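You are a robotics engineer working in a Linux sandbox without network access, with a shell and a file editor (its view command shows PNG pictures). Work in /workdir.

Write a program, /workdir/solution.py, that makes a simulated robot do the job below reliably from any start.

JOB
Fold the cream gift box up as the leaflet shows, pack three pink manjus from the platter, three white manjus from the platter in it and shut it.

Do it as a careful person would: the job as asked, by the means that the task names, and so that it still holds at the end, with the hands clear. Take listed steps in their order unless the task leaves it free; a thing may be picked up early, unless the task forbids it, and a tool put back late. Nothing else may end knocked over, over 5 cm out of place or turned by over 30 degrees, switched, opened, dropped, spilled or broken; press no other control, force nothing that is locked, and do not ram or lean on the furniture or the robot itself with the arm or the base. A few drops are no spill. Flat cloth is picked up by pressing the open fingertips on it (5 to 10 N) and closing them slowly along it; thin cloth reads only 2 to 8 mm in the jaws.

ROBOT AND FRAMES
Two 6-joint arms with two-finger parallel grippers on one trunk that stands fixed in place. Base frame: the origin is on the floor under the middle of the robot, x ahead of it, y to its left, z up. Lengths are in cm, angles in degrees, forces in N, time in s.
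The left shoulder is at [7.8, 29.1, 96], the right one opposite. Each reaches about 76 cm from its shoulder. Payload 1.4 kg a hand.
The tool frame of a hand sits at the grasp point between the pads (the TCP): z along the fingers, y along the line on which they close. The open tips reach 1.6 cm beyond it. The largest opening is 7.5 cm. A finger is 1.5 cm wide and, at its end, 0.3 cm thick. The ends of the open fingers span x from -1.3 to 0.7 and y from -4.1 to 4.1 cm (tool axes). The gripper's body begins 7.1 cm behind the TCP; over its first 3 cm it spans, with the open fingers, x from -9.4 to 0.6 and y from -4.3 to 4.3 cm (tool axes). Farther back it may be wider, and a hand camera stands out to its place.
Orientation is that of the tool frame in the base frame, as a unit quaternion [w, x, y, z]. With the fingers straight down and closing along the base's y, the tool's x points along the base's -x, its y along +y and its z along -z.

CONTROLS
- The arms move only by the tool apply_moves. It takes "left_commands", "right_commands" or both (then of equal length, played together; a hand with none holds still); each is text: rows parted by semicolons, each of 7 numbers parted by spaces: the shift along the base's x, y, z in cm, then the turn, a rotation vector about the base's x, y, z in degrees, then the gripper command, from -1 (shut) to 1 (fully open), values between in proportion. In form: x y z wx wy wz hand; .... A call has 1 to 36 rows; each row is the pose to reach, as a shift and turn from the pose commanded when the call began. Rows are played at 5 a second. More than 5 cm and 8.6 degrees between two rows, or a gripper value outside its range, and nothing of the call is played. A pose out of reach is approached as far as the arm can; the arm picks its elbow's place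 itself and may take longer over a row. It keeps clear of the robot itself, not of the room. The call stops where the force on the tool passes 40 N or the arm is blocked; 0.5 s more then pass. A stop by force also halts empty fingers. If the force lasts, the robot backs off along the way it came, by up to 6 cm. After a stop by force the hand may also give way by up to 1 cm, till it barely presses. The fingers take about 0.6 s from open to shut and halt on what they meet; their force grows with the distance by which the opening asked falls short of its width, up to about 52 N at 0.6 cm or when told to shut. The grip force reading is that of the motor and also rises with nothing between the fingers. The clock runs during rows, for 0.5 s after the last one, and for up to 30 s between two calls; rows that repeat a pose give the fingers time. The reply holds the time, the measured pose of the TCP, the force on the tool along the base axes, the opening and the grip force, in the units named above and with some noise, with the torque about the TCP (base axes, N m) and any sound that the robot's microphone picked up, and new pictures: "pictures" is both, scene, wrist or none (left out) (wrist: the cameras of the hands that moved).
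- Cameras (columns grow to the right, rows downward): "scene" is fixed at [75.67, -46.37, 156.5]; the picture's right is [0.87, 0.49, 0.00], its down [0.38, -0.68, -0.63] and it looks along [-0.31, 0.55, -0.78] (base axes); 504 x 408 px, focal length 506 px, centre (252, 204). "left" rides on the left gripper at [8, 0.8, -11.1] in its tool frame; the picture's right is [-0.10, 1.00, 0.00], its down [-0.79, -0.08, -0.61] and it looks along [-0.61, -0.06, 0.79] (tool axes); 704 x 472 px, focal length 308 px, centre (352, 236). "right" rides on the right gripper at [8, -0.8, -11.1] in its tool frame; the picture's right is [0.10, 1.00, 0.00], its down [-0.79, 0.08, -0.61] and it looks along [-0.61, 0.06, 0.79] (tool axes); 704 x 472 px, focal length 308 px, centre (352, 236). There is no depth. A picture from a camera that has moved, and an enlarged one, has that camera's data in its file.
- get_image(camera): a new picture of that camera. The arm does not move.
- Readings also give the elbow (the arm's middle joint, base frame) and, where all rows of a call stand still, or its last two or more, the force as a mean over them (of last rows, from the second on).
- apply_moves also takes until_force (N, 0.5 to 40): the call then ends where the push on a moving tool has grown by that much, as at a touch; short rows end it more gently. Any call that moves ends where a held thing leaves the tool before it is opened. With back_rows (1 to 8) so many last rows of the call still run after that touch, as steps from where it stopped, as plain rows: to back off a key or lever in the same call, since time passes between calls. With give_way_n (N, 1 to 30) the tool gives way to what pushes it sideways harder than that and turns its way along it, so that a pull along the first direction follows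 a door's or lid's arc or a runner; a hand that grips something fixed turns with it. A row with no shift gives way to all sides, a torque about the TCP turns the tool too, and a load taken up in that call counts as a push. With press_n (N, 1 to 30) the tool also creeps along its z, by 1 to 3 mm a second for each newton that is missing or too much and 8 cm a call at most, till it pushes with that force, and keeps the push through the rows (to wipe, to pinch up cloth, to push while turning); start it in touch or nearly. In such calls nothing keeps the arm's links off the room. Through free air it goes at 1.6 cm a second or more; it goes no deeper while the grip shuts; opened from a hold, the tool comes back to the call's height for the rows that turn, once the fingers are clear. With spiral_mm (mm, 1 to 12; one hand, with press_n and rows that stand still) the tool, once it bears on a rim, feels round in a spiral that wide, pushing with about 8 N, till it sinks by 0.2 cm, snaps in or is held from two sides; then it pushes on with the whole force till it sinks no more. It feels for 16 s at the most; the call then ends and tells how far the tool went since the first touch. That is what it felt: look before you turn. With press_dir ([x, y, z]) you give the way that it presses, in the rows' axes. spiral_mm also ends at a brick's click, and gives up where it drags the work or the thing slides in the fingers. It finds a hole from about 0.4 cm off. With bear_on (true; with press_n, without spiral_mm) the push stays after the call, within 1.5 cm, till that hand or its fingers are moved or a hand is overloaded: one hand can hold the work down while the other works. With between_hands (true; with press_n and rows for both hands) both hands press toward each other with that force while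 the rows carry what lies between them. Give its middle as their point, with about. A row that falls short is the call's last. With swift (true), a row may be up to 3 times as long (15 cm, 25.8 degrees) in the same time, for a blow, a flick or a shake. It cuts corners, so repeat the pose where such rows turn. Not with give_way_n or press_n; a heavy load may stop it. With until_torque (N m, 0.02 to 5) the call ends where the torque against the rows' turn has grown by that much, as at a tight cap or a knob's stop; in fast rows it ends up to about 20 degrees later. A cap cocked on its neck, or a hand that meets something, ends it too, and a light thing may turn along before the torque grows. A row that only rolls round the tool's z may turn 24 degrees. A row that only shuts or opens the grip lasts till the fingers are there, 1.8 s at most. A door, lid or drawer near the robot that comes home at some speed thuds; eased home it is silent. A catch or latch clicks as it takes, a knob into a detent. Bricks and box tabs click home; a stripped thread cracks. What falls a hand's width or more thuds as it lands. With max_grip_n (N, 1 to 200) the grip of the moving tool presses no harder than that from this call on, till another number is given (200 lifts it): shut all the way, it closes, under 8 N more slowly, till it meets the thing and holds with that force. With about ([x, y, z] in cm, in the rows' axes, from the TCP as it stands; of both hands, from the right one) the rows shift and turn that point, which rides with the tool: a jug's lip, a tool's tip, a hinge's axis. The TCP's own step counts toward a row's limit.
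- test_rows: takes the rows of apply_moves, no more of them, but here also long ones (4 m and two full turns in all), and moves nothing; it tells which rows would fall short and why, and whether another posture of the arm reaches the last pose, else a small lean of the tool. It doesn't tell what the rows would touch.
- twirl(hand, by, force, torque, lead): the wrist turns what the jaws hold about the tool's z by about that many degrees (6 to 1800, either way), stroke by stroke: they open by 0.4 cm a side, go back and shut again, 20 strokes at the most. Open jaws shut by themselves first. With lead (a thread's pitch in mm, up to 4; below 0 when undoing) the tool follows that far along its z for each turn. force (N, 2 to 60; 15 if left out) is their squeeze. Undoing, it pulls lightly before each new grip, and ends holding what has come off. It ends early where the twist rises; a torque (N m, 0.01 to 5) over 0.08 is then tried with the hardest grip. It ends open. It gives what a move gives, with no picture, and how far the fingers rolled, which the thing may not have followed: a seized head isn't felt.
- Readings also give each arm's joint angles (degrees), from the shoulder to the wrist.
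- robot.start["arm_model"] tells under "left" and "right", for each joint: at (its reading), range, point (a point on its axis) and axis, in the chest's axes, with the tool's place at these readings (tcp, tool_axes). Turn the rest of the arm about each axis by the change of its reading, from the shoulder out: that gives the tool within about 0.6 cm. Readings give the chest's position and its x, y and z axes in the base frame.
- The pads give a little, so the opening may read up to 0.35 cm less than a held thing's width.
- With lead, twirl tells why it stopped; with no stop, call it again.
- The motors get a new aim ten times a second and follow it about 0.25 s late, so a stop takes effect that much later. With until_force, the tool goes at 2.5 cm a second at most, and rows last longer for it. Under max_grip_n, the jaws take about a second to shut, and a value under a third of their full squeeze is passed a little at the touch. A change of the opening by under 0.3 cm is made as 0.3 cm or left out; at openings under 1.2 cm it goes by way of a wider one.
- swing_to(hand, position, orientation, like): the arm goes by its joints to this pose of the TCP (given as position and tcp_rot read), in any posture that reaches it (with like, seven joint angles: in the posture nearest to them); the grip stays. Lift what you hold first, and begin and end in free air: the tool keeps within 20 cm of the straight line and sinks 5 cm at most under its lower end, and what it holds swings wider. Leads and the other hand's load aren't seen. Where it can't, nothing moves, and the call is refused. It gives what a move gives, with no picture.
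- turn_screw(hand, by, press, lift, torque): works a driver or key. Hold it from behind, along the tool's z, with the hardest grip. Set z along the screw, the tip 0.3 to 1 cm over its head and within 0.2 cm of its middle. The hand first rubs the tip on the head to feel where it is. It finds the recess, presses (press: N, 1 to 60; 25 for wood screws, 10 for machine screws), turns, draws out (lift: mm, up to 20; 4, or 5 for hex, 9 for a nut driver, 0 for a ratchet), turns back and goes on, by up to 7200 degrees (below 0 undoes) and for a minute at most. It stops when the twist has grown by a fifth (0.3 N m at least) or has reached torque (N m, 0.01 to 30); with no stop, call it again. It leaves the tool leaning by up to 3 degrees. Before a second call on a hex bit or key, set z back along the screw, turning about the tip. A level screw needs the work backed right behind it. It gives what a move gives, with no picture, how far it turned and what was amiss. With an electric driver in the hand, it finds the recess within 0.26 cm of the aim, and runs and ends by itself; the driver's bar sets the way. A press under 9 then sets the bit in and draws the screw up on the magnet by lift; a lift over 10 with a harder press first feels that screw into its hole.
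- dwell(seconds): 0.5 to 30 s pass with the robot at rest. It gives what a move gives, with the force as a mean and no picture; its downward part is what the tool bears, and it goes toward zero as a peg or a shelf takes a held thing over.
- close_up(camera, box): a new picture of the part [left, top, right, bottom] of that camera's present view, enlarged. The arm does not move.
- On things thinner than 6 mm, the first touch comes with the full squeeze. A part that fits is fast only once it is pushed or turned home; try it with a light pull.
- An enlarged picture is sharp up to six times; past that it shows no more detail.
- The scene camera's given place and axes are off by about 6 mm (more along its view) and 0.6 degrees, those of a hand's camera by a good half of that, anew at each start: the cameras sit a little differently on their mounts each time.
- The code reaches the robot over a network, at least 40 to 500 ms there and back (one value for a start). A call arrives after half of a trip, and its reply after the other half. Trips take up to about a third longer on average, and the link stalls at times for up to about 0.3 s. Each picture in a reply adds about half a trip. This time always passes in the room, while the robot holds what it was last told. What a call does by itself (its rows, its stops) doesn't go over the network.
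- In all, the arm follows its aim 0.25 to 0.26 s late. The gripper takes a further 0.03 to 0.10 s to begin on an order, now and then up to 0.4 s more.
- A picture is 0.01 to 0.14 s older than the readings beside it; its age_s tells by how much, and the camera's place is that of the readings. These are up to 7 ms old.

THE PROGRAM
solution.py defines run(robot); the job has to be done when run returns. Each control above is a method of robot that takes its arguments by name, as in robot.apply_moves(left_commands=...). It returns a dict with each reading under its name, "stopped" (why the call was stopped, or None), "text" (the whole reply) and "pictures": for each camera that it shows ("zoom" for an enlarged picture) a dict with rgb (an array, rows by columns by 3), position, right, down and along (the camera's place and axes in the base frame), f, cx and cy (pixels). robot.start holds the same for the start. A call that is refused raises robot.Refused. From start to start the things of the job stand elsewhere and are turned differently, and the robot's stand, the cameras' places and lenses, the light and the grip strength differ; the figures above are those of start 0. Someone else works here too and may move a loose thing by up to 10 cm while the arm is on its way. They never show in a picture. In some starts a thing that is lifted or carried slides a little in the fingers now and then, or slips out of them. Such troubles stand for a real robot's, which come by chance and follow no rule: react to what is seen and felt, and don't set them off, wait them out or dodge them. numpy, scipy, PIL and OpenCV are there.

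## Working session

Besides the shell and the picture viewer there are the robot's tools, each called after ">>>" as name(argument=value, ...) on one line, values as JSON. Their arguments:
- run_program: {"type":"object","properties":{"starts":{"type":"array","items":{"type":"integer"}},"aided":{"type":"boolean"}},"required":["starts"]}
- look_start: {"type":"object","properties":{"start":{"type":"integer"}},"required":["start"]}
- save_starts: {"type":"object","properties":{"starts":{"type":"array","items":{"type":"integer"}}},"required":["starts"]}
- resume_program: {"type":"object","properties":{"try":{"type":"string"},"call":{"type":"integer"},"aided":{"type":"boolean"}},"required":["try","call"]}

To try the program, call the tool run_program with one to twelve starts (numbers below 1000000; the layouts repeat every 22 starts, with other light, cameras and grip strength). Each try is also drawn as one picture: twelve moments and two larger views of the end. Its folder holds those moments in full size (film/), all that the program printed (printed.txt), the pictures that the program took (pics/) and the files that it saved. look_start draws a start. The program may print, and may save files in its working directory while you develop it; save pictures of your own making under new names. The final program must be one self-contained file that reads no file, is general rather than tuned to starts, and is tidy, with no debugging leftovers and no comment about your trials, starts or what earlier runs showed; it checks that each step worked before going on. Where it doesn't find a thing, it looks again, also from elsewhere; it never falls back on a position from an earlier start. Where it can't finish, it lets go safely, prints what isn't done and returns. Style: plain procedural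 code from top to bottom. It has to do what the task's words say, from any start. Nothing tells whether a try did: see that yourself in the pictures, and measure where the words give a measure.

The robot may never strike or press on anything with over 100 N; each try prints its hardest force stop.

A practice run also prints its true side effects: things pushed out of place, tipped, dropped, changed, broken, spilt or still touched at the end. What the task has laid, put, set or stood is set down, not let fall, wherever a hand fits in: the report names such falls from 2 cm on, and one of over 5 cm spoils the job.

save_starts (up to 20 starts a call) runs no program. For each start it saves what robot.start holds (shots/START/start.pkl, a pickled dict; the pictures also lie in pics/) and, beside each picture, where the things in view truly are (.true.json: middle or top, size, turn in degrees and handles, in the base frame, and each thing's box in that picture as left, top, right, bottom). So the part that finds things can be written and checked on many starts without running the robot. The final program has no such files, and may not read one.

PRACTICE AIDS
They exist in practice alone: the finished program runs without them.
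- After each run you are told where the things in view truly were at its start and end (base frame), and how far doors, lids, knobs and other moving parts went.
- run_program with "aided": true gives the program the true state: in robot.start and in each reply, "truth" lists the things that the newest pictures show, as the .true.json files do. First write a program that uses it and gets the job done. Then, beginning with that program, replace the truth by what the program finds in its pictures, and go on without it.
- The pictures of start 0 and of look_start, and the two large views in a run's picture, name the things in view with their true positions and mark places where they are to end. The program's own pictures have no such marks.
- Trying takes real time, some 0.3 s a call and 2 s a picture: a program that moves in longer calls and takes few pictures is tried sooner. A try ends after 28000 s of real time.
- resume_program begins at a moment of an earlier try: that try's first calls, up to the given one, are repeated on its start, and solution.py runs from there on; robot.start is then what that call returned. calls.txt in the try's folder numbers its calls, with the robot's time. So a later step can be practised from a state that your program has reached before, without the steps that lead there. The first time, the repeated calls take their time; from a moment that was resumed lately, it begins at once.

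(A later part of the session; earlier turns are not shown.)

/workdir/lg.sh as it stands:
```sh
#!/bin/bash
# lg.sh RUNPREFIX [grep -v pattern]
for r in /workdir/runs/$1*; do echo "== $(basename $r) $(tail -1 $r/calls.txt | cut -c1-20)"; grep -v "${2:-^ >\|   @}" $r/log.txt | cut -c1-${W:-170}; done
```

```bash
cd /workdir && cat src/1_core.py src/2_box.py
```

```text
"""Fold a mailer gift box from its flat blank, pack six manjus in it and shut it.

Lengths are in cm, angles in degrees and forces in N. The box frame has its origin on the table
under the middle of the base panel, with x to the box's right and y from its front to its lid.
"""
import re
from contextlib import suppress
from functools import lru_cache
from itertools import product

import numpy as np
import cv2
from scipy.ndimage import map_coordinates
from scipy.optimize import least_squares
from scipy.spatial.distance import cdist
from scipy.spatial.transform import Rotation

HANDS = ('left', 'right')
OTHER = {'left': 'right', 'right': 'left'}
SIDE = {'left': 1, 'right': -1}
TABLE = 72.0
JOINTS = [0, 1, 3, 4, 5, 6]
CHEST = np.array([0.0, 0.0, 96.0])
LAG = np.array([0.33, 0.8, 0.45, 0.35, 0.45, 0.3])
GIVE = np.degrees(1 / np.array([80.0, 80.0, 80.0, 10.0, 10.0, 10.0]))
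MASSES = np.triu(np.ones((6, 6)))[:, 1:] * [0.137, 0.098, 0.044, 0.039, 0.088]
MASS_PLACES = (np.eye(6)[1:] + np.eye(6)[[2, 3, 3, 4, 5]]) / 2
TIP = np.array([0.0, 0.0, 1.6])
PALM = np.array([-9.0, 0.0, -7.1])
UP = np.array([0.0, 0.0, 1.0])
SKEW = np.cross(np.eye(3), np.eye(3)[:, None]).reshape(3, 9)
BEARING = np.array([[1, 1, 0], [-1, 1, 0], [0, 0, 2 ** 0.5]]) / 2 ** 0.5  # the box's axes when both arms reach it best
S = {}  # all that is known of the robot and the things on the table


class Trouble(Exception):
    """A step that could not be done."""


class NoRoom(Trouble):
    """The arms cannot get at the work where it lies."""


class Slip(Trouble):
    """What lay between the fingers has left them."""


# ---------------------------------------------------------------- geometry

def unit(v):
    v = np.array(v, float)
    return v / np.sqrt(dot(v, v))[..., None]


def dot(a, b):
    return (a * b).sum(-1)


def cross(a, b):
    return apply(skew(a), b)


def skew(v):
    return (v @ SKEW).reshape(*v.shape[:-1], 3, 3)


def apply(R, v):
    return (R @ np.asarray(v, float)[..., None])[..., 0]


def turn(v):
    """Rotation matrices of rotation vectors in degrees."""
    v = np.radians(v)
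    K, a = skew(v), np.sqrt(dot(v, v) + 1e-16)[..., None, None]
    return np.eye(3) + np.sin(a) / a * K + 2 * (np.sin(a / 2) / a) ** 2 * K @ K


def rotvec(R):
    v = np.array([R[2, 1] - R[1, 2], R[0, 2] - R[2, 0], R[1, 0] - R[0, 1]]) / 2
    sine, cosine = np.sqrt(v @ v), (R[0, 0] + R[1, 1] + R[2, 2] - 1) / 2
    if cosine < -0.9:
        return np.degrees(Rotation.from_matrix(R).as_rotvec())
    return np.degrees(v * np.arctan2(sine, cosine) / max(sine, 1e-15))


def frame(z, x):
    """Tool axes from the fingers' direction and a hint for its x axis."""
    z = unit(z)
    x = unit(x - z * dot(z, x)[..., None])
    return np.stack([x, cross(z, x), z + 0 * x], -1)


# ---------------------------------------------------------------- arm model

def chain(h, q):
    """Nominal TCP, tool axes, joint points and joint axes at one or many sets of angles."""
    m = S['arm'][h]
    R = turn(m['axis'] * (q - m['at'])[..., None])
    for j in range(1, 6):
        R[..., j, :, :] = R[..., j - 1, :, :] @ R[..., j, :, :]
    links = apply(R, np.diff(m['point'], axis=0, append=[m['tcp']]))
    ends = CHEST + m['point'][0] + np.cumsum(links, -2)
    return ends[..., 5, :], R[..., 5, :, :] @ m['axes'], ends - links, apply(R, m['axis'])


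def gravity_torques(O, P, A):
    centres = MASS_PLACES @ P
    centres[..., 4, :] += 4 * O[..., 2]
    return cross(A, MASSES @ centres - MASSES.sum(1)[:, None] * P)[..., 2] * -1


def true_chain(h, q, cal=None):
    """As chain, with the joint offsets, the sag and the mounting found by calibration."""
    c = S['cal'][h] if cal is None else cal
    T, O, P, A = chain(h, q + c[0:6] + c[6:12] * gravity_torques(*chain(h, q)[1:]))
    R, pivot = turn(c[12:15]), np.array([40.0, 15.0, 72.0])
    shift = pivot + c[15:18] - R @ pivot
    return (T + O @ c[18:21]) @ R.T + shift, R @ O, P @ R.T + shift, A @ R.T


def solve(h, p, R, q, model=true_chain, rounds=40):
    """Joint angles for a TCP pose, and how far they fall short of it."""
    lo, hi = S['arm'][h]['range']
    for _ in range(rounds):
        T, O, P, A = model(h, q)
        e = np.r_[p - T, 20 * np.radians(rotvec(R @ O.T))]
        if np.abs(e).max() < 0.005:
            break
        J = np.r_[cross(A, T - P).T, 20 * A.T]
        d = np.degrees(np.linalg.solve(J.T @ J + 0.3 * np.eye(6), J.T @ e))
        q = np.clip(q + d * min(1, 25 / np.abs(d).max()), lo + 1.5, hi - 1.5)
    return q, np.abs(e).max()


def joints(h):
    """Measured joint angles, with the play of the first joint taken off."""
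    q = np.array(S['reply'][h + '_joint angles'])[JOINTS]
    q[0] -= 0.16 * np.tanh((S['sent'][h][0] - q[0]) / 0.1)
    return q


def pose(h):
    """Where the middle between the fingertips truly is, and the tool's axes."""
    T, O = true_chain(h, joints(h))[:2]
    return T + O @ TIP, O


# ---------------------------------------------------------------- motion

def begin(robot):
    S.update(robot=robot, reply=robot.start, arm={}, cal={}, mount={}, sent={}, command={}, aim={}, grip={},
             lag={}, push={}, things={}, manjus=[], angle={}, attempt=0, clicks=0, slack=1.2, holder=None,
             unsure=set(), dice=np.random.default_rng(1))
    for h in HANDS:
        m = robot.start['arm_model'][h]
        part = {k: np.array(m[k], float)[JOINTS] for k in ('at', 'point', 'axis', 'range')}
        S['arm'][h] = dict(at=part['at'], point=part['point'], axis=unit(part['axis']),
                           range=part['range'].T, tcp=np.array(m['tcp']),
                           axes=Rotation.from_matrix(np.array(m['tool_axes']).T).as_matrix())
        S['cal'][h] = CAL_MEAN.copy()
        S['grip'][h] = 7.5
        restart(h)


def restart(h, measured=None):
    """Take the measured pose as the commanded one, as the robot does at a stop."""
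    S['sent'][h] = np.array(S['reply'][h + '_joint angles'])[JOINTS] if measured is None else measured
    S['command'][h] = chain(h, S['sent'][h])[:2]
    S['aim'][h] = S['sent'][h].copy()
    S['lag'][h], S['push'][h] = np.zeros(6), np.zeros(3)


def reset_command(h):
    """A stop leaves the commanded pose known only roughly; in free air, tell the robot what it is to be."""
    if h in S['unsure']:
        S['unsure'].remove(h)
        p, R = S['command'][h]
        call('swing_to', hand=h, position=p.tolist(), orientation=np.roll(Rotation.from_matrix(R).as_quat(), 1).tolist(),
             like=list(S['reply'][h + '_joint angles']))
        print('   reset', h, miss(h))  #D


def call(name, **arguments):
    try:
        reply = getattr(S['robot'], name)(**arguments)
    except S['robot'].Refused as refusal:
        raise Trouble('%s was refused: %s' % (name, refusal))
    if 'left_position' in reply:
        S['reply'] = reply
    S['clicks'] += sum(heard.count('click') for heard in re.findall(r'heard.*', reply['text']))
    return reply


def aim(h):
    """The fingertip pose that the hand was last sent to."""
    T, O = true_chain(h, S['aim'][h])[:2]
    return T + O @ TIP, O


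def way(p=None, R=None, gap=None, push=None, **angle):
    """A waypoint: fingertip place, tool axes, opening and a force to exert. None keeps the last."""
    return dict(p=None if p is None else np.array(p, float), R=R, gap=gap, push=push, angle=angle)


def plan(paths, speed=3.0, spin=6.0):
    """Rows of joint angles, opening and force that lead through the waypoints of each hand."""
    rows = {h: [] for h in paths}
    last = {h: (*aim(h), S['grip'][h], S['push'][h], S['aim'][h]) for h in paths}
    for i in range(max(len(v) for v in paths.values())):
        goal, n = {}, 1
        for h, path in paths.items():
            w = path[i] if i < len(path) else way()
            goal[h] = [old if w[k] is None else w[k] for k, old in zip(('p', 'R', 'gap', 'push'), last[h])]
            n = max(n, np.linalg.norm(goal[h][0] - last[h][0]) / speed,
                    np.linalg.norm(rotvec(goal[h][1] @ last[h][1].T)) / spin,
                    np.linalg.norm(np.subtract(goal[h][3], last[h][3])) / 2.0)
        n = int(np.ceil(n - 1e-3))
        for h in paths:
            p0, R0, gap0, push0, q = last[h]
            p1, R1, gap1, push1 = goal[h]
            for f in np.arange(1, n + 1) / n:
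                R = turn(f * rotvec(R1 @ R0.T)) @ R0
                q, short = solve(h, p0 + f * (p1 - p0) - R @ TIP, R, q)
                if short > 0.3:
                    raise Trouble('the %s hand cannot reach %s' % (h, np.round(p1, 1)))
                rows[h].append((q, gap0 + f * (gap1 - gap0), push0 + f * (np.array(push1) - push0)))
            last[h] = (p1, R1, gap1, np.array(push1, float), q)
    return rows


def led(h, q, push, point=TIP):
    """The joint angles to ask for so that the soft joints, at q, exert a force with a point of the hand."""
    T, O, P, A = chain(h, q)
    lo, hi = S['arm'][h]['range']
    torque = apply(cross(A, (T + O @ point)[..., None, :] - P), push) / 100
    return np.clip(q + torque * (GIVE + S['cal'][h][6:12]), lo + 1.1, hi - 1.1)


def asked(rows):
    """What to ask for in each row: the joints are led by their friction and force, in steps that a row allows."""
    last = {h: {key: S[key][h] for key in ('aim', 'lag', 'command')} for h in rows}
    for row in zip(*rows.values()):
        goal = {}
        for h, (q, gap, push) in zip(rows, row):
            lag = np.clip(last[h]['lag'] + 4 * (q - last[h]['aim']), -LAG, LAG)
            sent = led(h, q, push) + lag
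            goal[h] = dict(sent=sent, aim=q, lag=lag, grip=gap, push=push, command=chain(h, sent)[:2])
        steps = {h: between(last[h]['command'], goal[h]['command']) for h in rows}
        n = int(max(max(np.linalg.norm(shift) / 4.8, np.linalg.norm(spin) / 8.3) for shift, spin in steps.values())) + 1
        for f in np.arange(1, n + 1) / n:
            yield {h: dict(goal[h], command=(last[h]['command'][0] + f * shift, turn(f * spin) @ last[h]['command'][1]))
                   for h, (shift, spin) in steps.items()}
        last = goal


def between(start, end):
    """The shift and the turn from one pose to another."""
    return end[0] - start[0], rotvec(end[1] @ start[1].T)


def play(rows, hold=0, **options):
    """Send planned rows, and keep track of what the robot takes as commanded."""
    waiting = list(asked({h: r + r[-1:] * hold for h, r in rows.items()}))
    while waiting:
        batch, commands = waiting[:36], {}
        for h in rows:
            lines = [np.r_[(*between(S['command'][h], row[h]['command']), np.clip(row[h]['grip'] / 3.75 - 1, -1, 1))] for row in batch]
            commands[h + '_commands'] = '; '.join(' '.join('%.3f' % v for v in line) for line in lines)
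        lagging = {h: np.array(S['reply'][h + '_joint angles'])[JOINTS] - S['aim'][h] for h in rows}
        aims = [dict(S['aim'])] * 3 + [{h: row[h]['aim'] for h in rows} for row in batch]
        reply = call('apply_moves', pictures='none', **commands, **options)
        short = re.search(r'out of reach[^:]*: rows? (\d+).*?short by ([\d.]+) cm and ([\d.]+)', reply['text'])
        slip = re.search(r'row (\d+).*held thing left', reply['stopped'] or '')
        played = int((slip or short).group(1)) if slip or short else len(batch)
        for h in rows:
            for key, value in batch[played - 1][h].items():
                S[key][h] = value
            if reply['stopped']:
                restart(h, aims[played][h] + lagging[h] if slip else None)
                S['unsure'].add(h)
        if slip:
            raise Slip('what was held has left the fingers')
        if reply['stopped'] or (short and float(short.group(2)) + float(short.group(3)) / 5 > S['slack']):
            raise Trouble('the move ended early: %s' % (reply['stopped'] or 'out of reach'))
        waiting = waiting[played:]


def move(speed=3.0, spin=6.0, hold=0, options=None, **paths):
    """Lead one hand or both through waypoints, at so many cm and degrees a row."""
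    paths = {h: w if isinstance(w, list) else [w] for h, w in paths.items()}
    if paths:
        play(plan(paths, speed, spin), hold, **(options or {}))


def miss(h):
    """How far the fingertips are from where they were sent."""
    return aim(h)[0] - pose(h)[0]


def settle(h, within=0.25):
    """Take out what friction has left of a free hand's error."""
    p, R = aim(h)
    for _ in range(3):
        error = p - pose(h)[0]
        if np.linalg.norm(error) < within or np.linalg.norm(error) > 1.5:
            return
        move(hold=1, **{h: way(aim(h)[0] + 0.7 * error, R)})


# ---------------------------------------------------------------- calibration
# joint offsets, sag per N m, base turn and shift, tool shift, camera turn and shift
CAL_MEAN = np.r_[np.zeros(6), 0, 0.05, 0.03, 0.52, 0.6, 0, 0, -0.9, 0, 0, 0, 0.3, np.zeros(9)]
CAL_SPREAD = np.r_[1, 1, 1, 1.5, 1.5, 4, 1e-3, 0.02, 0.04, 0.1, 0.3, 1e-3, [0.6] * 3, [0.8] * 3, [0.1] * 3, [0.35] * 3, [0.35] * 3]


def camera_pose(h, q, cal=None):
    c = S['cal'][h] if cal is None else cal
    T, O = true_chain(h, q, c)[:2]
    R, t = S['mount'][h]
    return O @ turn(c[21:24]) @ R, T + O @ (t + c[24:27])


# ---------------------------------------------------------------- the box

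def mirror(outline):
    return [(-x, y) for x, y in outline][::-1]


WALL = [(10.15, -7.35), (15.2, -7.35), (15.2, 7.35), (10.15, 7.35)]
BACK_EAR = [(10.45, 7.35), (15.0, 7.35), (15.0, 11.25), (14.0, 13.2), (10.45, 13.2)]
FRONT_EAR = [(x, -y) for x, y in BACK_EAR][::-1]
WING = [(9.75, 13.35), (10.55, 13.65), (11.75, 14.55), (13.05, 16.3), (13.95, 18.15), (13.95, 24.75), (9.75, 26.35)]
TAB = [(3.95, -18.22), (3.95, -18.52), (7.2, -18.52), (7.2, -18.22), (9.55, -18.22), (9.85, -13.44)]
SLOT = [(3.75, -7.15), (7.4, -7.15), (7.4, -6.69), (3.75, -6.69)]
# The flat blank: parent, a point on the crease, its axis and the outline of the base, the right and left sides,
# their back and front ears, the front wall, wall top and inner wall, the back wall, the lid, its wings and its flap.
PANELS = {
    'base': (None, (0, 7.65), (-1, 0), [(-10.15, -7.65), (10.15, -7.65), (10.15, 7.65), (-10.15, 7.65)]),
    'rs': ('base', (10.15, 0), (0, -1), WALL),
    'ls': ('base', (-10.15, 0), (0, 1), mirror(WALL)),
    'rbe': ('rs', (0, 7.33), (1, 0), BACK_EAR),
    'lbe': ('ls', (0, 7.33), (1, 0), mirror(BACK_EAR)),
    'rfe': ('rs', (0, -7.33), (-1, 0), FRONT_EAR),
    'lfe': ('ls', (0, -7.33), (-1, 0), mirror(FRONT_EAR)),
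    'fw': ('base', (0, -7.65), (-1, 0), [(-10.25, -12.75), (10.25, -12.75), (10.25, -7.65), (-10.25, -7.65)]),
    'wt': ('fw', (0, -12.75), (-1, 0), [(-9.85, -13.44), (9.85, -13.44), (9.85, -12.75), (-9.85, -12.75)]),
    'iw': ('wt', (0, -13.44), (-1, 0), mirror(TAB) + TAB),
    'bw': ('base', (0, 7.65), (1, 0), [(-10.15, 7.65), (10.15, 7.65), (10.15, 12.78), (-10.15, 12.78)]),
    'l': ('bw', (0, 12.78), (1, 0), [(-9.75, 12.78), (9.75, 12.78), (9.75, 27.1), (-9.75, 27.1)]),
    'rlw': ('l', (9.75, 0), (0, -1), WING),
    'llw': ('l', (-9.75, 0), (0, 1), mirror(WING)),
    'lf': ('l', (0, 27.1), (1, 0), [(-9.2, 27.1), (9.2, 27.1), (8.05, 31.35), (-8.05, 31.35)]),
}
TITLES = {'rs': 'right side', 'ls': 'left side', 'rbe': 'right back ear', 'lbe': 'left back ear',
          'rfe': 'right front ear', 'lfe': 'left front ear', 'rlw': 'right wing', 'llw': 'left wing', 'lf': 'tuck flap'}
MIDDLES = {name: np.r_[(np.min(v[3], 0) + np.max(v[3], 0)) / 2, 0.15] for name, v in PANELS.items()}
HALVES = np.array([np.r_[np.ptp(v[3], axis=0) / 2, 0.15] for v in PANELS.values()])


def panel_poses(angle):
    """For each panel, the turn and shift that take its flat place to its folded one (box frame)."""
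    poses = {}
    for name, (parent, point, axis, _) in PANELS.items():
        R, t = poses.get(parent, (np.eye(3), np.zeros(3)))
        hinge, Rh = np.array([*point, 0.15]), turn(np.array([*axis, 0.0]) * angle.get(name, 0.0))
        poses[name] = R @ Rh, t + R @ (hinge - Rh @ hinge)
    return poses


def strip_at(fw, total):
    """The front wall's angle, with a total bend shared out between the two creases of the wall top."""
    top = np.interp(total, [-20, 0, 130, 180], [-5, 0, 12, 66])
    return dict(fw=fw, wt=top, iw=total - top)


def on_panel(name, x, y, **changes):
    """A point in the middle of the card and the panel's axes, in the base frame."""
    R, t = panel_poses({**S['angle'], **changes})[name]
    o, B = S['box']
    return o + B @ (R @ [x, y, 0.15] + t), B @ R


def W(x, y, z):
    """A point of the box frame in the base frame."""
    return S['box'][0] + V(x, y, z)


def V(x, y, z):
    """A direction of the box frame in the base frame."""
    return apply(S['box'][1], [x, y, z])


def leaning(z, camera):
    """Tool axes from the directions of the fingers and of the camera's side, in the box frame."""
    return frame(V(*z), V(*camera))


def touching(R, edge, normal, outward, depth):
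    """Fingertip place at which the shut fingers, reaching over a panel's edge by depth, touch its face; and the point of touch."""
    tips = np.array([(x, y, 0) for x in (0.6, -0.55) for y in (0.22, -0.22)]) @ R.T
    rays = np.array([(x, y, -1) for x in (0, -0.9) for y in (0.175, -0.175)]) @ R.T
    sunk = -depth - (tips @ outward).min()
    length = np.clip(-(tips @ outward + sunk) / np.maximum(rays @ outward, 1e-3), 0, 4)
    corners = np.r_[tips, tips + length[:, None] * rays]
    first = corners[np.argmax(corners @ normal)]
    place = edge + sunk * outward - (0.15 + first @ normal) * normal
    return place, place + first
```

```bash
cd /workdir
for k in 2 6 7; do echo "=== $k"; W=190 ./lg.sh 075_start$k' ' '   @\|food' 2>/dev/null | head -0;  grep -v '   @\|food' runs/075_start$k/log.txt | awk '/> roll the front/{n++} n==1' | cut -c1-150; done; sed -n 260,268p runs/075_start0/calls.txt | cut -c1-300; ls runs/075_start0 | head
```

```text
=== 2
 > roll the front r c0.0 wt1.6 p[-4. -16. 8.] z[0. 0.2] l c1.4 rbe1.6 p[-0. 5. 0.] z[0.2 -0.4] ap3.9
[221] raised R [-3.9 -9. 7.7] e[-0.1 -0.3 -0.5] F[-1. -6. 2.] g3.8 wt=6 iw=68 fw=65 box[0.6 0.5]-0
[226] roll 168 R [-3.8 -7.4 6. ] e[-0. -0.1 -0.4] F[-0. -1. 2.] g4.8 wt=9 iw=88 fw=73 box[0.6 0.5]-0
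[227] roll 187 R [-3.8 -6.6 5.6] e[0. 0. 0.4] F[-1. -4. 3.] g4.8 iw=89 fw=80 box[0.6 0.5]-0
[229] roll 205 R [-3.8 -5.8 4.2] e[0. 0.4 0. ] F[-1. -3. 4.] g3.9 lfe=91 wt=10 iw=100 fw=90 box[0.6 0.5]-0
[230] roll 220 R [-3.8 -6.1 3.9] e[0. 0. 0.4] F[-0. -5. 6.] g3.2 iw=110 box[0.6 0.5]-0
   # 233 stopped in row 2 (right hand): the held thing left the tool; the commanded pose is now the measured one
[233] slip L [-0.1 5. 0.5] e[0. -0.3 0.7] F[1. 0. 0.] g0.0 R [-3.8 -6.3 4. ] e[-0. -0. 0.3] F[-0. 0. 1.] g2.8 lfe=90 iw=118 ls=84 box[0.5 0.6]-0
   # 234 stopped in row 9 (right hand): the held thing left the tool; the commanded pose is now the measured one
[234] slip L [-0. 4.9 0.5] e[0.1 -0. 0. ] F[0. 0. 1.] g0.0 R [-4.2 -6.5 4.1] e[-0.3 0.1 1.2] F[1. 1. 4.] g3.3 wt=8 fw=88 ls=85 box[0.4 0.7]-0
[235] pinch R [-4. -6.6 4. ] e[-0.2 0.6 1.7] F[0. 1. 7.] g1.2 wt=30 iw=127 fw=90 ls=86 box[0.4 1. ]-0
[236] pinch R [-4.1 -6.7 4.1] e[-0.3 0.6 1.8] F[0. 1. 1.] g0.9 wt=43 iw=125 box[0.4 1. ]-0
[237] tipped R [-4.1 -6.7 4.3] e[-0.3 0.5 2. ] F[1. -2. 4.] g1.0 iw=123 box[0.4 1. ]-0
[238] down R [-4.1 -6.8 4.1] e[-0.2 3.8 6.7] F[3. -0. 14.] g1.0 wt=45 rfe=90 box[0.4 1. ]-0
[239] down R [-4.1 -7.1 3.8] e[-0.2 5.5 8.7] F[3. 1. 22.] g1.0 wt=46 box[0.4 1. ]-0
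[240] down R [-4.2 -7.2 3.5] e[-0.2 7.1 10.2] F[3. 1. 27.] g1.0 wt=48 iw=122 box[0.4 1. ]-0
[241] down R [-4.2 -7.4 3.1] e[-0.1 8.5 11.3] F[3. 2. 31.] g1.0 wt=51 iw=121 box[0.4 1. ]-0
[242] tipped R [-4.2 -6.8 4.3] e[-0.4 0.4 1.4] F[-0. -3. -0.] g0.9 wt=53 iw=122 box[0.4 1. ]-0
[243] down R [-4.2 -6.9 3.9] e[-0.4 3.6 6.1] F[1. 2. 17.] g0.9 wt=54 box[0.4 1. ]-0
[244] down R [-4.3 -7.1 3.7] e[-0.4 5.3 8.2] F[1. 0. 22.] g0.9  box[0.4 1. ]-0
[245] down R [-4.3 -7.3 3.3] e[-0.4 6.8 9.7] F[0. 2. 27.] g0.9 wt=55 iw=121 box[0.4 1. ]-0
   # 246 stopped in row 6 (right hand): the arm was blocked; the commanded pose is now the measured one
Trying to lock the front wall: the move ended early: stopped in row 6 (right hand): the arm was blocked; the commanded pose is now the measured one
   reset right [0.39 0.07 0.24]
   reset left [-0.11 -0.13 -0.55]
 = [256] look u20.9 v40.0 -42 q0.82 e[0.1 0. ] -0 lfe90/86 fw56 wt9 iw94/74
 > move the box l c0.0 base2.9 p[-11. 3. 7.] z[0. 0.] 
[262] moved L [-9.4 2.4 3.2] e[-0.1 -0.1 -0.2] F[1. 1. 0.] g0.2 lfe=88 wt=31 iw=74 fw=52 ls=90 box[ 1.1 -0.2]-3
 = [265] look u21.5 v39.2 -45 q0.83 e[ 0.1 -0. ] -0 lfe87 iw95/74
=== 6
 > roll the front r c0.0 wt1.6 p[4. -16. 8.] z[-0. 0.2] l c1.4 rbe1.8 p[0. 6. 0.] z[0.2 -0.4] ap2.3
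[248] raised R [3.9 -9.2 7.7] e[0.1 -0.5 -0.5] F[0. -5. 1.] g3.8 fw=60 wt=6 iw=72 box[ 0.8 -0.6]-1
[252] roll 168 R [3.8 -7.2 6.3] e[-0. 0.1 -0.1] F[0. 0. 2.] g4.8 fw=67 wt=8 iw=90 box[ 0.8 -0.6]-1
[257] roll 187 R [3.8 -6.7 5.9] e[-0. -0.1 0.7] F[-1. -8. 14.] g4.8 fw=72 box[ 0.8 -0.6]-1
[262] roll 205 R [3.8 -5.3 5.9] e[-0. 0.9 1.7] F[-3. -4. 20.] g3.9 fw=93 wt=6 rfe=113 iw=74 box[ 0.8 -0.6]-1
[267] roll 220 R [3.8 -5.6 5.6] e[-0. 0.5 2.2] F[-2. -4. 23.] g3.2 rfe=114 rs=82 iw=76 box[ 0.8 -0.6]-1
[272] roll 234 R [3.8 -5.8 5.5] e[-0. 0.6 2.7] F[-3. -2. 25.] g2.8 wt=8 iw=79 box[ 0.8 -0.6]-1
Trying to lock the front wall: the right hand is held up
 = [281] look u17.7 v38.7 -44 q0.90 e[-0.1 -0.1] -1 lfe87 fw53 wt5 iw52
=== 7
 > roll the front r c0.0 wt1.6 p[-4. -16. 8.] z[0. 0.2] l c1.4 rbe1.7 p[0. 6. 0.] z[0.2 -0.4] ap3.9
[291] raised R [-3.7 -8.9 7.9] e[0.1 -0.2 -0.3] F[0. -6. 2.] g3.9 fw=66 wt=5 iw=66 box[1.1 0.8]0
[296] roll 168 R [-3.7 -7.5 6.1] e[0.1 -0.2 -0.3] F[-0. -3. 0.] g4.8 fw=72 wt=9 iw=87 box[1.1 0.8]0
[297] roll 187 R [-3.8 -6.7 5.3] e[-0. -0.2 0.2] F[1. -4. 4.] g4.8 fw=80 iw=90 box[1.1 0.8]0
[302] roll 205 R [-3.7 -5.8 3.7] e[0.1 0.4 -0.5] F[-0. -1. 2.] g3.9 fw=89 iw=109 lfe=89 box[1.1 0.8]0
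[303] roll 220 R [-3.6 -6.1 3.5] e[0.2 -0. 0.1] F[1. -3. 4.] g3.2 wt=11 iw=115 ls=83 box[1.1 0.8]0
   # 306 stopped in row 1 (right hand): the held thing left the tool; the commanded pose is now the measured one
[306] slip L [-0.1 5.2 0.5] e[-0. -0.3 0.6] F[-0. 1. 1.] g0.0 R [-3.9 -6.1 3.5] e[-0.1 0.2 0.1] F[-0. 0. 1.] g2.8 wt=12 iw=122 ls=85 box[1.1 0.9]0
   # 307 stopped in row 9 (right hand): the held thing left the tool; the commanded pose is now the measured one
[307] slip L [-0.1 5. 0.6] e[0. -0.1 0.1] F[-0. 1. 1.] g0.0 R [-4.2 -6.2 3.4] e[-0.2 0.2 0.7] F[-0. 0. -0.] g2.4 fw=90 iw=127 ls=86 box[1.1 1. ]0
[308] pinch R [-4. -6.8 3.3] e[-0.2 0.4 1. ] F[0. 2. 6.] g1.0 wt=46 iw=125 ls=87 box[1.1 1. ]0
[309] tipped R [-4.1 -6.8 3.5] e[-0.3 0.5 1.2] F[-1. -3. 2.] g1.1 wt=49 iw=122 box[1.1 1. ]0
[310] down R [-4.3 -7.1 3.1] e[-0.6 4.1 5.4] F[1. 3. 16.] g1.1  box[1.1 1. ]0
[311] down R [-4.4 -7.4 2.8] e[-0.7 5.8 7.1] F[1. 2. 23.] g1.1 wt=51 iw=121 box[1.1 1. ]0
   # 312 stopped in row 7 (right hand): the arm was blocked; the commanded pose is now the measured one
Trying to lock the front wall: the move ended early: stopped in row 7 (right hand): the arm was blocked; the commanded pose is now the measured one
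   reset right [0.44 0.24 0.29]
   reset left [-0.02 -0.22 -0.53]
 = [322] look u17.0 v37.3 -44 q0.89 e[ 0. -0.] 1 lfe90/85 fw55 wt10 iw93
260 789.8 s apply_moves
261 791.8 s apply_moves
262 795.0 s apply_moves
263 797.2 s apply_moves
264 799.4 s apply_moves
265 802.0 s apply_moves
266 803.0 s apply_moves
267 805.4 s apply_moves
268 807.8 s apply_moves
cal_41.pkl
calls.txt
f_359.pkl
f_362.pkl
f_373.pkl
f_376.pkl
f_379.pkl
f_390.pkl
f_393.pkl
f_396.pkl
```

```bash
cd /workdir && for k in 1 2 4 6 7; do echo "=== $k"; grep -v '   @\|food' runs/075_start$k/log.txt | awk '/> lift the front/{n++} n==0' | grep '^ >\|Trying\|#\|^ =\|dragged\| up ' | sed -e 's/ p\[[^]]*\] z\[[^]]*\]//g' -e 's/ q[0-9.]* e\[[^]]*\] -*[0-9]*//' | awk '{s=$0; if ($1==">") printf "\n%s", substr(s,1,60); else if ($1=="=") printf " |%s", substr(s,index(s,"look")+4,60); else printf " !%s", substr(s,1,110)}' | grep -v 'ear l c[0-9.]* [a-z]*[0-9.]* r c[0-9.]* [a-z]*[0-9.]* ap[0-9.]* | u[0-9. v-]*[lr][bf]e\(8[5-9]\|9[0-9]\|6[0-9]\)$'; echo; done
```

```text
=== 1
 | u13.9 v39.5 -49
 > fold the left side l c0.0 robot2.0 r c0.6 base6.7 ap1.5 ![53] up L [-10.7 -0. 3. ] e[0.4 -0. -0.1] F[-10. 0. 0.] g6.6 ls=33 box[ 0.5 -0.3]-1 | u14.0 v39.5 -50 rs-0 ls83
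 > move the box l c0.0 lbe1.5  | u16.6 v36.4 -45
 > fold the right side r c1.3 manjus2.1 l c0.7 robot0.7 ap1. ![79] up R [11.3 -4.3 1.9] e[0.1 -0.3 -1.2] F[11. 2. -1.] g6.7 ls=83 rs=20 box[ 0.5 -0.4]-0 | u16.7 v36.4 -45 rs83
 > fold the right front ear r c3.0 fw2.6 l c0.4 rbe3.2 ap5.0 | u16.6 v36.5 -45 rfe63
 > fold the right front ear r c1.1 base2.7 l c0.5 lbe1.8 ap4 | u16.4 v36.2 -46 rfe89
 > move the box l c0.0 base2.9  | u21.5 v39.0 -45
 > fold the left front ear l c0.9 robot1.2 r c0.4 rs3.3 ap1. | u21.4 v39.0 -45 lfe100/89

=== 2
 | u21.4 v38.6 -40
 > fold the left side l c0.0 robot6.5 r c0.9 rs5.5 ap1.8 ![53] up L [-10.7 0.1 3. ] e[0.4 0.1 -0.2] F[-9. -0. -0.] g6.6 ls=32 box[0.7 0.6]-0 | u21.5 v38.7 -40 rs-0 ls82
 > move the box l c0.0 lbe1.5  | u16.6 v36.1 -45
 > fold the right side r c0.5 rs7.0 l c0.6 ls0.4 ap1.1 ![79] up R [10.9 -6.1 2.5] e[-0.2 -0.1 -0.7] F[11. -0. -1.] g6.6 ls=82 rs=25 box[0.5 0.6]-0 | u16.6 v36.1 -45 rs83
 > fold the right front ear r c3.0 fw2.6 l c0.4 rbe3.1 ap5.2 | u16.5 v36.3 -44 rfe63
 > fold the right front ear r c1.4 base2.7 l c0.5 lbe2.3 ap3 | u16.4 v36.1 -45 rfe91
 > move the box l c0.0 base2.9  | u21.5 v39.2 -45

=== 4
 | u9.1 v39.1 -50
 > fold the left side l c0.3 robot1.9 r c0.6 robot4.8 ap2.8 ![53] up L [-10.7 3.8 3.1] e[0.4 -0.2 -0. ] F[-10. -1. 1.] g6.6 ls=34 box[0.1 0.5]1 | u9.1 v39.1 -50 rs-0 ls82
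 > move the box l c0.0 lbe1.5  | u16.4 v36.0 -45
 > fold the right side r c0.5 manjus2.2 l c0.6 ls0.4 ap0.1 ![79] up R [11.2 -6.3 2. ] e[0.1 -0.3 -1.2] F[11. -1. -1.] g6.6 rs=18 ls=82 box[0.2 0.5]-0 | u16.4 v36.0 -45 rs83
 > fold the right front ear r c3.0 fw2.6 l c0.4 rbe3.0 ap5.2 | u16.3 v36.0 -44 rfe62
 > fold the right front ear r c0.2 base2.8 l c0.6 lbe1.8 ap2 | u16.3 v36.0 -44 rfe90
 > move the box l c0.0 base2.9  | u21.3 v39.1 -45

=== 6
 | u5.5 v39.6 -53
 > fold the left side l c0.5 robot1.1 r c0.7 rs5.9 ap1.2 ![53] up L [-10.8 5.7 3.1] e[0.4 -0.3 -0.1] F[-10. -1. 1.] g6.6 ls=33 box[ 0.8 -0.3]-1 | u5.5 v39.8 -53 rs-0 ls82
 > move the box l c0.0 lbe1.5  | u11.5 v36.1 -45
 > fold the right side r c2.0 manjus1.9 l c0.6 ls0.1 ap2.4 ![79] up R [11. -0.3 2.4] e[-0.1 -0.3 -0.8] F[12. 1. 0.] g6.6 rs=25 ls=74 box[ 0.7 -0.5]-1 | u11.5 v36.1 -45 rs83 ls74
 > move the box l c0.0 lbe1.5  | u15.4 v35.4 -45 ls82
 > fold the right front ear r c3.0 fw2.6 l c0.4 rbe3.2 ap5.8 | u15.2 v35.4 -44 rfe62
 > fold the right front ear r c0.7 base2.8 l c0.6 lbe1.9 ap2 | u15.1 v35.2 -45 rfe89
 > move the box l c0.0 base2.9  | u17.7 v38.8 -45
 > fold the left front ear r c3.0 robot-0.0 l c0.5 rbe4.1 ap !   # 180 right hand out of reach, approached as far as the arm can: row 27 (row 27: the arm would meet the oth | u17.8 v38.8 -45 lfe61

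=== 7
 | u8.9 v36.9 -45
 > fold the left side l c0.5 robot1.0 r c0.6 robot5.0 ap1.6 ![53] up L [-10.8 5.8 3. ] e[0.4 -0.2 -0.1] F[-11. 1. -1.] g6.6 ls=32 box[1.1 0.8]0 | u8.9 v36.9 -45 rs-0 ls81
 > move the box l c0.0 lbe1.5  | u11.2 v36.3 -45
 > fold the right side l c1.2 manjus1.9 r c1.6 robot0.7 ap1. ![79] up L [10.9 2.1 2.6] e[-0.3 0.1 -0.5] F[11. -0. 0.] g6.6 rs=30 ls=82 box[1.2 0.8]-0 | u11.2 v36.3 -45 rs84
 > move the box l c0.0 lbe1.5  | u15.8 v35.5 -45
 > fold the right front ear l c0.7 fw2.6 r c1.2 robot0.0 ap0 !   # 138 the left forearm leant on something, up to 10 N !   # 139 left hand out of reach, approached as far as the arm can: row 4 (row 4: the arm would meet the other  !   # 139 the left forearm leant on something, up to 14 N !   # 139 stopped in row 4 (right hand): the arm was blocked (forearm on the other arm); the commanded pose is  !Trying to fold the right front ear: the move ended early: stopped in row 4 (right hand): the arm was blocked ( | u15.8 v35.5 -45 ls79 rfe-1
 > fold the right front ear r c3.3 fw2.6 l c0.2 lbe1.3 ap2.1 | u15.8 v35.4 -45 rfe62
 > move the box l c0.0 base2.9  | u15.5 v35.6 -45 ls82
 > fold the right front ear r c0.0 base2.8 l c1.1 lbe2.4 ap2 | u15.3 v35.4 -46 rfe89
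 > move the box l c0.0 base2.9  | u17.1 v37.0 -45
 > fold the left front ear r c3.4 robot-0.3 l c0.4 rbe3.2 ap !   # 208 right hand out of reach, approached as far as the arm can: row 35 (row 35: the arm would meet the oth !   # 215 right hand out of reach, approached as far as the arm can: row 4 (row 4: the arm would meet the other !Trying to fold the left front ear: the move ended early: out of reach !   # 218 right hand out of reach, approached as far as the arm can: row 3 (row 3: the arm would meet the other !   # 219 right hand out of reach, approached as far as the arm can: row 1 (row 1: the arm would meet the other !   # 220 right hand out of reach, approached as far as the arm can: row 1 (row 1: the arm would meet the other !   # 221 right hand out of reach, approached as far as the arm can: row 1 (row 1: the arm would meet the other | u17.2 v37.0 -44 lfe60
 > fold the left front ear l c0.0 robot1.8 r c1.4 rfe1.1 ap0 !   # 229 stopped in row 20 (right hand): the force on the tool passed its limit at 40 N (the readings are from !Trying to fold the left front ear: the move ended early: stopped in row 20 (right hand): the force on the tool | u17.2 v37.0 -44 lfe60
```

```bash
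cd /workdir && cat src/6_pack.py; sed -n '/^def let_go/,$p' src/3_room.py; grep -n 'food' runs/075_start0/log.txt | tail -3 | cut -c1-300
```

```text
# ---------------------------------------------------------------- packing
GRIP_POINT = np.array([-0.25, 0.0, -0.9])
SLOTS = {'pink': [(0, -3.0), (-6.0, -3.0), (6.0, -3.0)], 'white': [(0, 3.2), (-6.0, 3.2), (6.0, 3.2)]}
CARRY_HEIGHT = TABLE + 7.8


def grips(h, centre, gap, touch):
    """Ways to stand over a manju with level jaws, each a path from the carrying height down to it."""
    options = []
    for bearing, pitch in product(range(-90, 91, 15), (-15, 0, 10, 20, 27, 34, 40, 45, 49, 52)):
        ahead = turn(bearing * UP) @ radial(h, centre)
        R = turn(-pitch * cross(UP, ahead)) @ frame(-UP, -ahead)
        p = centre + 0.2 * UP - R @ GRIP_POINT
        path = [way(p + rise * UP, R, gap) for rise in (CARRY_HEIGHT - centre[2], 3, 1.5, 0)]
        options.append((abs(bearing) / 150 + abs(pitch) / 80, h, path, touch))
    return ranked(options, enough=0.8)


def pitch_of(way_in):
    return np.degrees(np.arcsin(-way_in['path'][0]['R'][2, 0]))


def free_places(colour):
    """Places on the floor of the box for a manju, with the cost of each."""
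    inside = [m['at'] for m in S['manjus'] if in_box(m['at'])]
    places = []
    for row in SLOTS:
        for i, (x, y) in enumerate(SLOTS[row]):
            shifts = sorted(product(np.arange(-1, 1.1, 0.5), repeat=2), key=lambda d: np.hypot(*d))
            spots = [W(x + dx, y + dy, 1.7) for dx, dy in shifts if abs(x + dx) < 6.6 and -3.6 < y + dy < 3.8]
            spots = [p for p in spots if all(np.linalg.norm(p - q) > 5.2 for q in inside)]
            if spots:
                places.append((3 * (row != colour) + 0.5 * (i > 0), spots[0]))
    return sorted(places, key=lambda o: o[0])[:3]


def set_down(h, path, above):
    """Lower the manju along a path till it stands, let go of it and rise again."""
    move(speed=1.0, hold=1, **{h: [dict(w, p=w['p'] + above * UP, gap=0.0) for w in path[1:3]]})
    settle(h)
    move(speed=0.5, hold=1, **{h: way(aim(h)[0] - 1.4 * UP)}); show('set', [h])  #S
    held = S['reply'][h + '_finger_gap'] > 3.4
    move(hold=3, **{h: way(gap=path[0]['gap'])})
    move(speed=1.0, options=dict(max_grip_n=200), **{h: [way(aim(h)[0] + 1.5 * UP), path[1], path[0]]})
    if not held:
        raise Trouble('the manju has slipped out')


def transfer(manju):
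    """Take a manju gently, carry it low over the wall and set it down in the box."""
    S['manjus'] = [m for m in S['manjus'] if m is not manju]
    try:
        plans = []
        for h in HANDS:
            picks = grips(h, manju['at'], 5.9 if in_box(manju['at']) else 7.0, ('table', 'platter'))
            for cost, place in free_places(manju['colour']) if picks else ():
                for a, b in product(picks, grips(h, place, 5.7, ('table',))):
                    tilt = abs(pitch_of(a) - pitch_of(b))
                    plans.append((cost + a['cost'] + b['cost'] - 3 * (a['room'] + b['room']) + tilt / 12 + 9 * (tilt > 25),
                                  tilt, a, b, place))
    finally:
        S['manjus'].append(manju)
    if not plans:
        raise Trouble('the manju is out of reach')
    _, tilt, a, b, place = min(plans, key=lambda o: o[0])
    debug('pack', a, b)  #D
    h, down, over = a['hand'], a['path'], b['path']
    travel(h, down[0]['p'], down[0]['R'], down[0]['gap'])
    move(speed=1.5, hold=1, **{h: down[1]})
    shift = (sight_manju(h, manju) - manju['at']) * [1, 1, 0]
    if np.linalg.norm(shift) > 1.3:
        raise Trouble('the manju has been moved')
    down = [dict(w, p=w['p'] + shift) for w in down]
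    move(speed=1.0, hold=1, **{h: down[1:3]})
    settle(h)
    move(speed=0.7, hold=1, **{h: way(aim(h)[0] + down[3]['p'] - down[2]['p'])}); show('down', [h])  #S
    move(hold=8, options=dict(max_grip_n=3.5), **{h: way(gap=0.0)}); show('grip', [h])  #S
    if not 3.4 < S['reply'][h + '_finger_gap'] < 5.2:
        move(speed=1.5, **{h: [way(gap=down[0]['gap']), way(), way(), down[0]]})
        raise Trouble('the manju is not in the jaws')
    low = down[3]['p'][2] - pose(h)[0][2]
    move(speed=1.5, spin=5, **{h: [dict(down[0], gap=0.0), dict(over[0], gap=0.0)]})
    try:
        confirm_box()
    except Trouble:
        move(speed=1.5, spin=5, **{h: dict(down[0], gap=0.0)})
        set_down(h, down, -low)
        raise
    set_down(h, over, 1.6 * np.sin(np.radians(tilt)) - low)
    manju.update(at=place, packed=True)
    try: sight_manju(h, manju)  #D
    except Trouble: pass  #D
    park(h)


def pack(colour):
    def left():
        return sorted((m for m in S['manjus'] if m['colour'] == colour and not m['packed']),
                      key=lambda m: (not in_box(m['at']), (m['at'] @ BEARING)[1]))

    def step():
        manju = left()[S['attempt'] // 2 % len(left())]
        slots = [W(x, y, 1.7) for row in SLOTS.values() for x, y in row]
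        if not manju['seen']:
            park(*HANDS, aside=1.0)
        elif np.linalg.norm(slots - manju['at'], axis=1).min() < 0.9:
            manju['packed'] = True
        else:
            transfer(manju)

    for count in (2, 1, 0):
        persist('pack a %s manju' % colour, lambda: len(left()) <= count, step, (), lambda: bring(20, 32), tries=6)


# ---------------------------------------------------------------- shutting

def tucking(x, R):
    """Waypoints of a fingertip that bends the flap in and goes down with it behind the front wall."""
    flap, path = angle('lf'), []
    for lid, bend in ((64, flap - 30), (64, flap), (64, (flap + 112) / 2), (64, 112), (70, 112), (75, 108)):
        p, P = on_panel('lf', x, 30.0, bw=90, l=lid, lf=bend)
        p = p - 0.25 * P[:, 2]
        path.append(way(p, R, 0.0, 0.07 * max(0, bend - flap) * unit(W(x, 7.65, 5.3) - p)))
    return path + [way(W(x, -10.5, 7.5), R, 0.0, np.zeros(3))]


def tuckers(h):
    """Ways for a hand to pin the front wall while the lid comes over, and then to tuck the flap."""
    options = []
    for x, pitch, slant, flip in product((0, 1.5, 3), (0.85, 1.1), (-0.3, 0, 0.3), (-1, 1)):
        R = leaning((slant, pitch, -1), (flip, 0, 0))
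        seat = finger(R, UP, W(x, -6.7, 5.3), 1.8, -9 * UP)
        path = [way(seat['p'] + V(0, y, z), R, 1.8, np.zeros(3)) for y, z in ((-2.5, 2.5), (-0.1, 0.8))] + [seat]
        path.append(dict(path[1], p=path[1]['p'] + V(0, -1, 0.4)))
        path += [way(W(x, y, z), R, 0.0, np.zeros(3)) for y, z in ((-10.3, 6.3), (-10.8, 10))]
        options.append((abs(x) / 5 + abs(slant) * 2 + 1.1 - pitch, h, path + tucking(x, R), ('fw', 'wt', 'iw', 'rfe', 'lfe')))
    return options


def astride(x, pitch, flip, lid, force):
    """A waypoint with one open finger behind the back wall and the other on the lid."""
    slope = np.radians(90 - lid)
    R = leaning((pitch, -np.tan(slope + np.arcsin(1.5 * np.cos(slope) / 7.6)), -1), (flip, 0, 0))
    return finger(R, V(0, 1, 0), W(x, 7.85, 4.0), 7.4, force * V(0, -np.sin(slope), -np.cos(slope)), bw=90, l=lid)


def lid_swings():
    """Ways for the left hand to swing the lid over and to end astride its crease."""
    back, lid = angle('bw'), min(angle('l'), 47)
    states = [dict(bw=a, l=b) for a, b in np.linspace((back, lid), (90, lid + 8), 2 + int(max(0, 90 - back)) // 10)]
    states += [dict(bw=90, l=a) for a in np.linspace(lid + 8, 56, 2 + int(48 - lid) // 10)[1:]]
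    depths = [0.5, 2.5, 3, 9.8] if lid < 20 else [7, 7, 7, 9.8]
    options = []
    for x, pitch, lean, flip in product((0, 1.5, 3), (0, 0.2, 0.4, 0.6, 0.8), (0.15, 0.3, 0.5), (-1, 1)):
        path = []
        for state in states:
            total = state['bw'] + state['l']
            edge, P = on_panel('l', x, 27.25, **state)
            fingers = pitch * np.interp(total, [60, 150], [1, 0.6]), -np.interp(total, [30, 80, 146], [lean, 0.55, 0.7]), -1
            R = leaning(fingers, (flip, 0, 0))
            p = touching(R, edge, P[:, 2], P[:, 1], np.interp(total, [20, 70, 115, 146], depths))[0]
            path.append(finger(R, V(0, -1, 0), p, np.interp(total, [100, 146], [0, 7.4]), 1.3 * P[:, 2], **state))
        shutting = [astride(x, 0.6 * pitch, flip, l, force) for l, force in ((64, 1.5), (70, 2), (77, 5), (90, 10))]
        behind = dict(shutting[0], p=shutting[0]['p'] + V(0, 1.6, -0.6), push=-1.5 * UP)
        before = dict(path[0], p=path[0]['p'] + V(0, 2.5, 0), push=np.zeros(3))
        path = [dict(before, p=before['p'] + 3 * UP), before] + path + [behind] + shutting
        options.append((abs(x) / 10 + pitch + 2 * (0.5 - lean), 'left', path, ('l', 'lf', 'bw')))
    return options


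def shut_lid():
    def offset(a, b):
        return abs((a['path'][-1]['p'] - b['path'][-1]['p']) @ V(1, 0, 0))

    def backing(w, tuck):
        return dict(w, push=w['push'] - 0.6 * tuck['push'] * [1, 1, 0])

    a, b = choose_pair(lid_swings(), tuckers, 'shut the lid', offset)
    h, path, k, pin = a['hand'], a['path'], b['hand'], b['path']
    travel(k, pin[0]['p'], pin[0]['R'], pin[0]['gap'], confirm_box)
    move(speed=0.7, hold=1, **{k: pin[1:3]}); show('seat', [k])  #S
    travel(h, path[0]['p'], path[0]['R'], path[0]['gap'])
    move(speed=1.0, **{h: path[1:3]})
    for w in path[3:-3]:
        move(speed=0.7, hold=1, **{h: w})
        if miss(h) @ unit(w['push']) > 1.3:
            raise Trouble('the lid sticks')
    show('lid', [h])  #D
    move(speed=0.7, **{k: pin[3:6]})
    place_box((W(0, -miss(h) @ V(0, 1, 0), 0), S['box'][1]))
    tuck = tucking((pin[2]['p'] - W(0, 0, 0)) @ V(1, 0, 0), pin[2]['R'])
    move(speed=0.5, **{k: tuck[:2]})
    move(speed=0.4, hold=1, **{k: tuck[2:4], h: [backing(path[-4], w) for w in tuck[2:4]]}); show('tuck')  #S
    move(speed=0.3, hold=1, **{k: tuck[4:6], h: [backing(w, t) for w, t in zip(path[-3:], tuck[4:6])]}); show('in')  #S
    move(speed=0.4, hold=1, **{k: way(push=np.zeros(3)), h: path[-2]})
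    move(speed=0.7, **{k: tuck[6]})
    S['angle'].update(bw=90, l=80, lf=95)
    park(k)
    box, S['angle'], _ = glance(S['box'], ('l', 'lf'))
    place_box(box)
    inside = (on_panel('lf', 0, 31.35)[0] - W(0, -7.2, 0)) @ V(0, 1, 0) > 0
    if inside:
        move(speed=0.5, hold=1, **{h: path[-1]})
        move(hold=2, **{h: way(push=-14 * UP)}); show('press', [h])  #S
        call('dwell', seconds=8)
        S['angle'].update(l=90, lf=88)
        move(speed=0.5, **{h: [way(push=np.zeros(3)), way(aim(h)[0] + V(0, 0.5, 4))]})
    else:
        move(speed=0.7, **{h: [dict(w, push=np.zeros(3)) for w in path[-3:-10:-1]] + [way(path[-9]['p'] + V(0, 9, 2))]})
        S['angle'].update(bw=50, l=40, lf=70)
    park(h)
    call('dwell', seconds=5)


def is_shut():
    return angle('bw') > 82 and angle('l') > 83 and angle('lf') > 78 and min(angle('rlw'), angle('llw')) > 80


# ---------------------------------------------------------------- the job

def run(robot):
    steps = [('find the things and calibrate the arms', survey),
             ('fold the tray', fold_tray),
             ('fold the back wall, the wings and the flap', fold_lid),
             ('pack the pink manjus', lambda: pack('pink')),
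             ('pack the white manjus', lambda: pack('white')),
             ('shut the box', lambda: persist('shut the lid', is_shut, shut_lid, ('bw', 'l', 'lf'), lambda: bring(20, 32), 4))]
    begin(robot)
    steps = resumed(robot, steps)  #D
    for i, (_, step) in enumerate(steps):
        try:
            step()
        except Trouble as trouble:
            withdraw()
            print('Stopped: %s. Not done: %s.' % (trouble, '; '.join(what for what, _ in steps[i:])))
            return
    print('The box is folded, packed and shut.')
164:   food 463 right [0.1] [6.]
168:   food 469 right [0.5] [6.]
172:   food 482 right [] []
```

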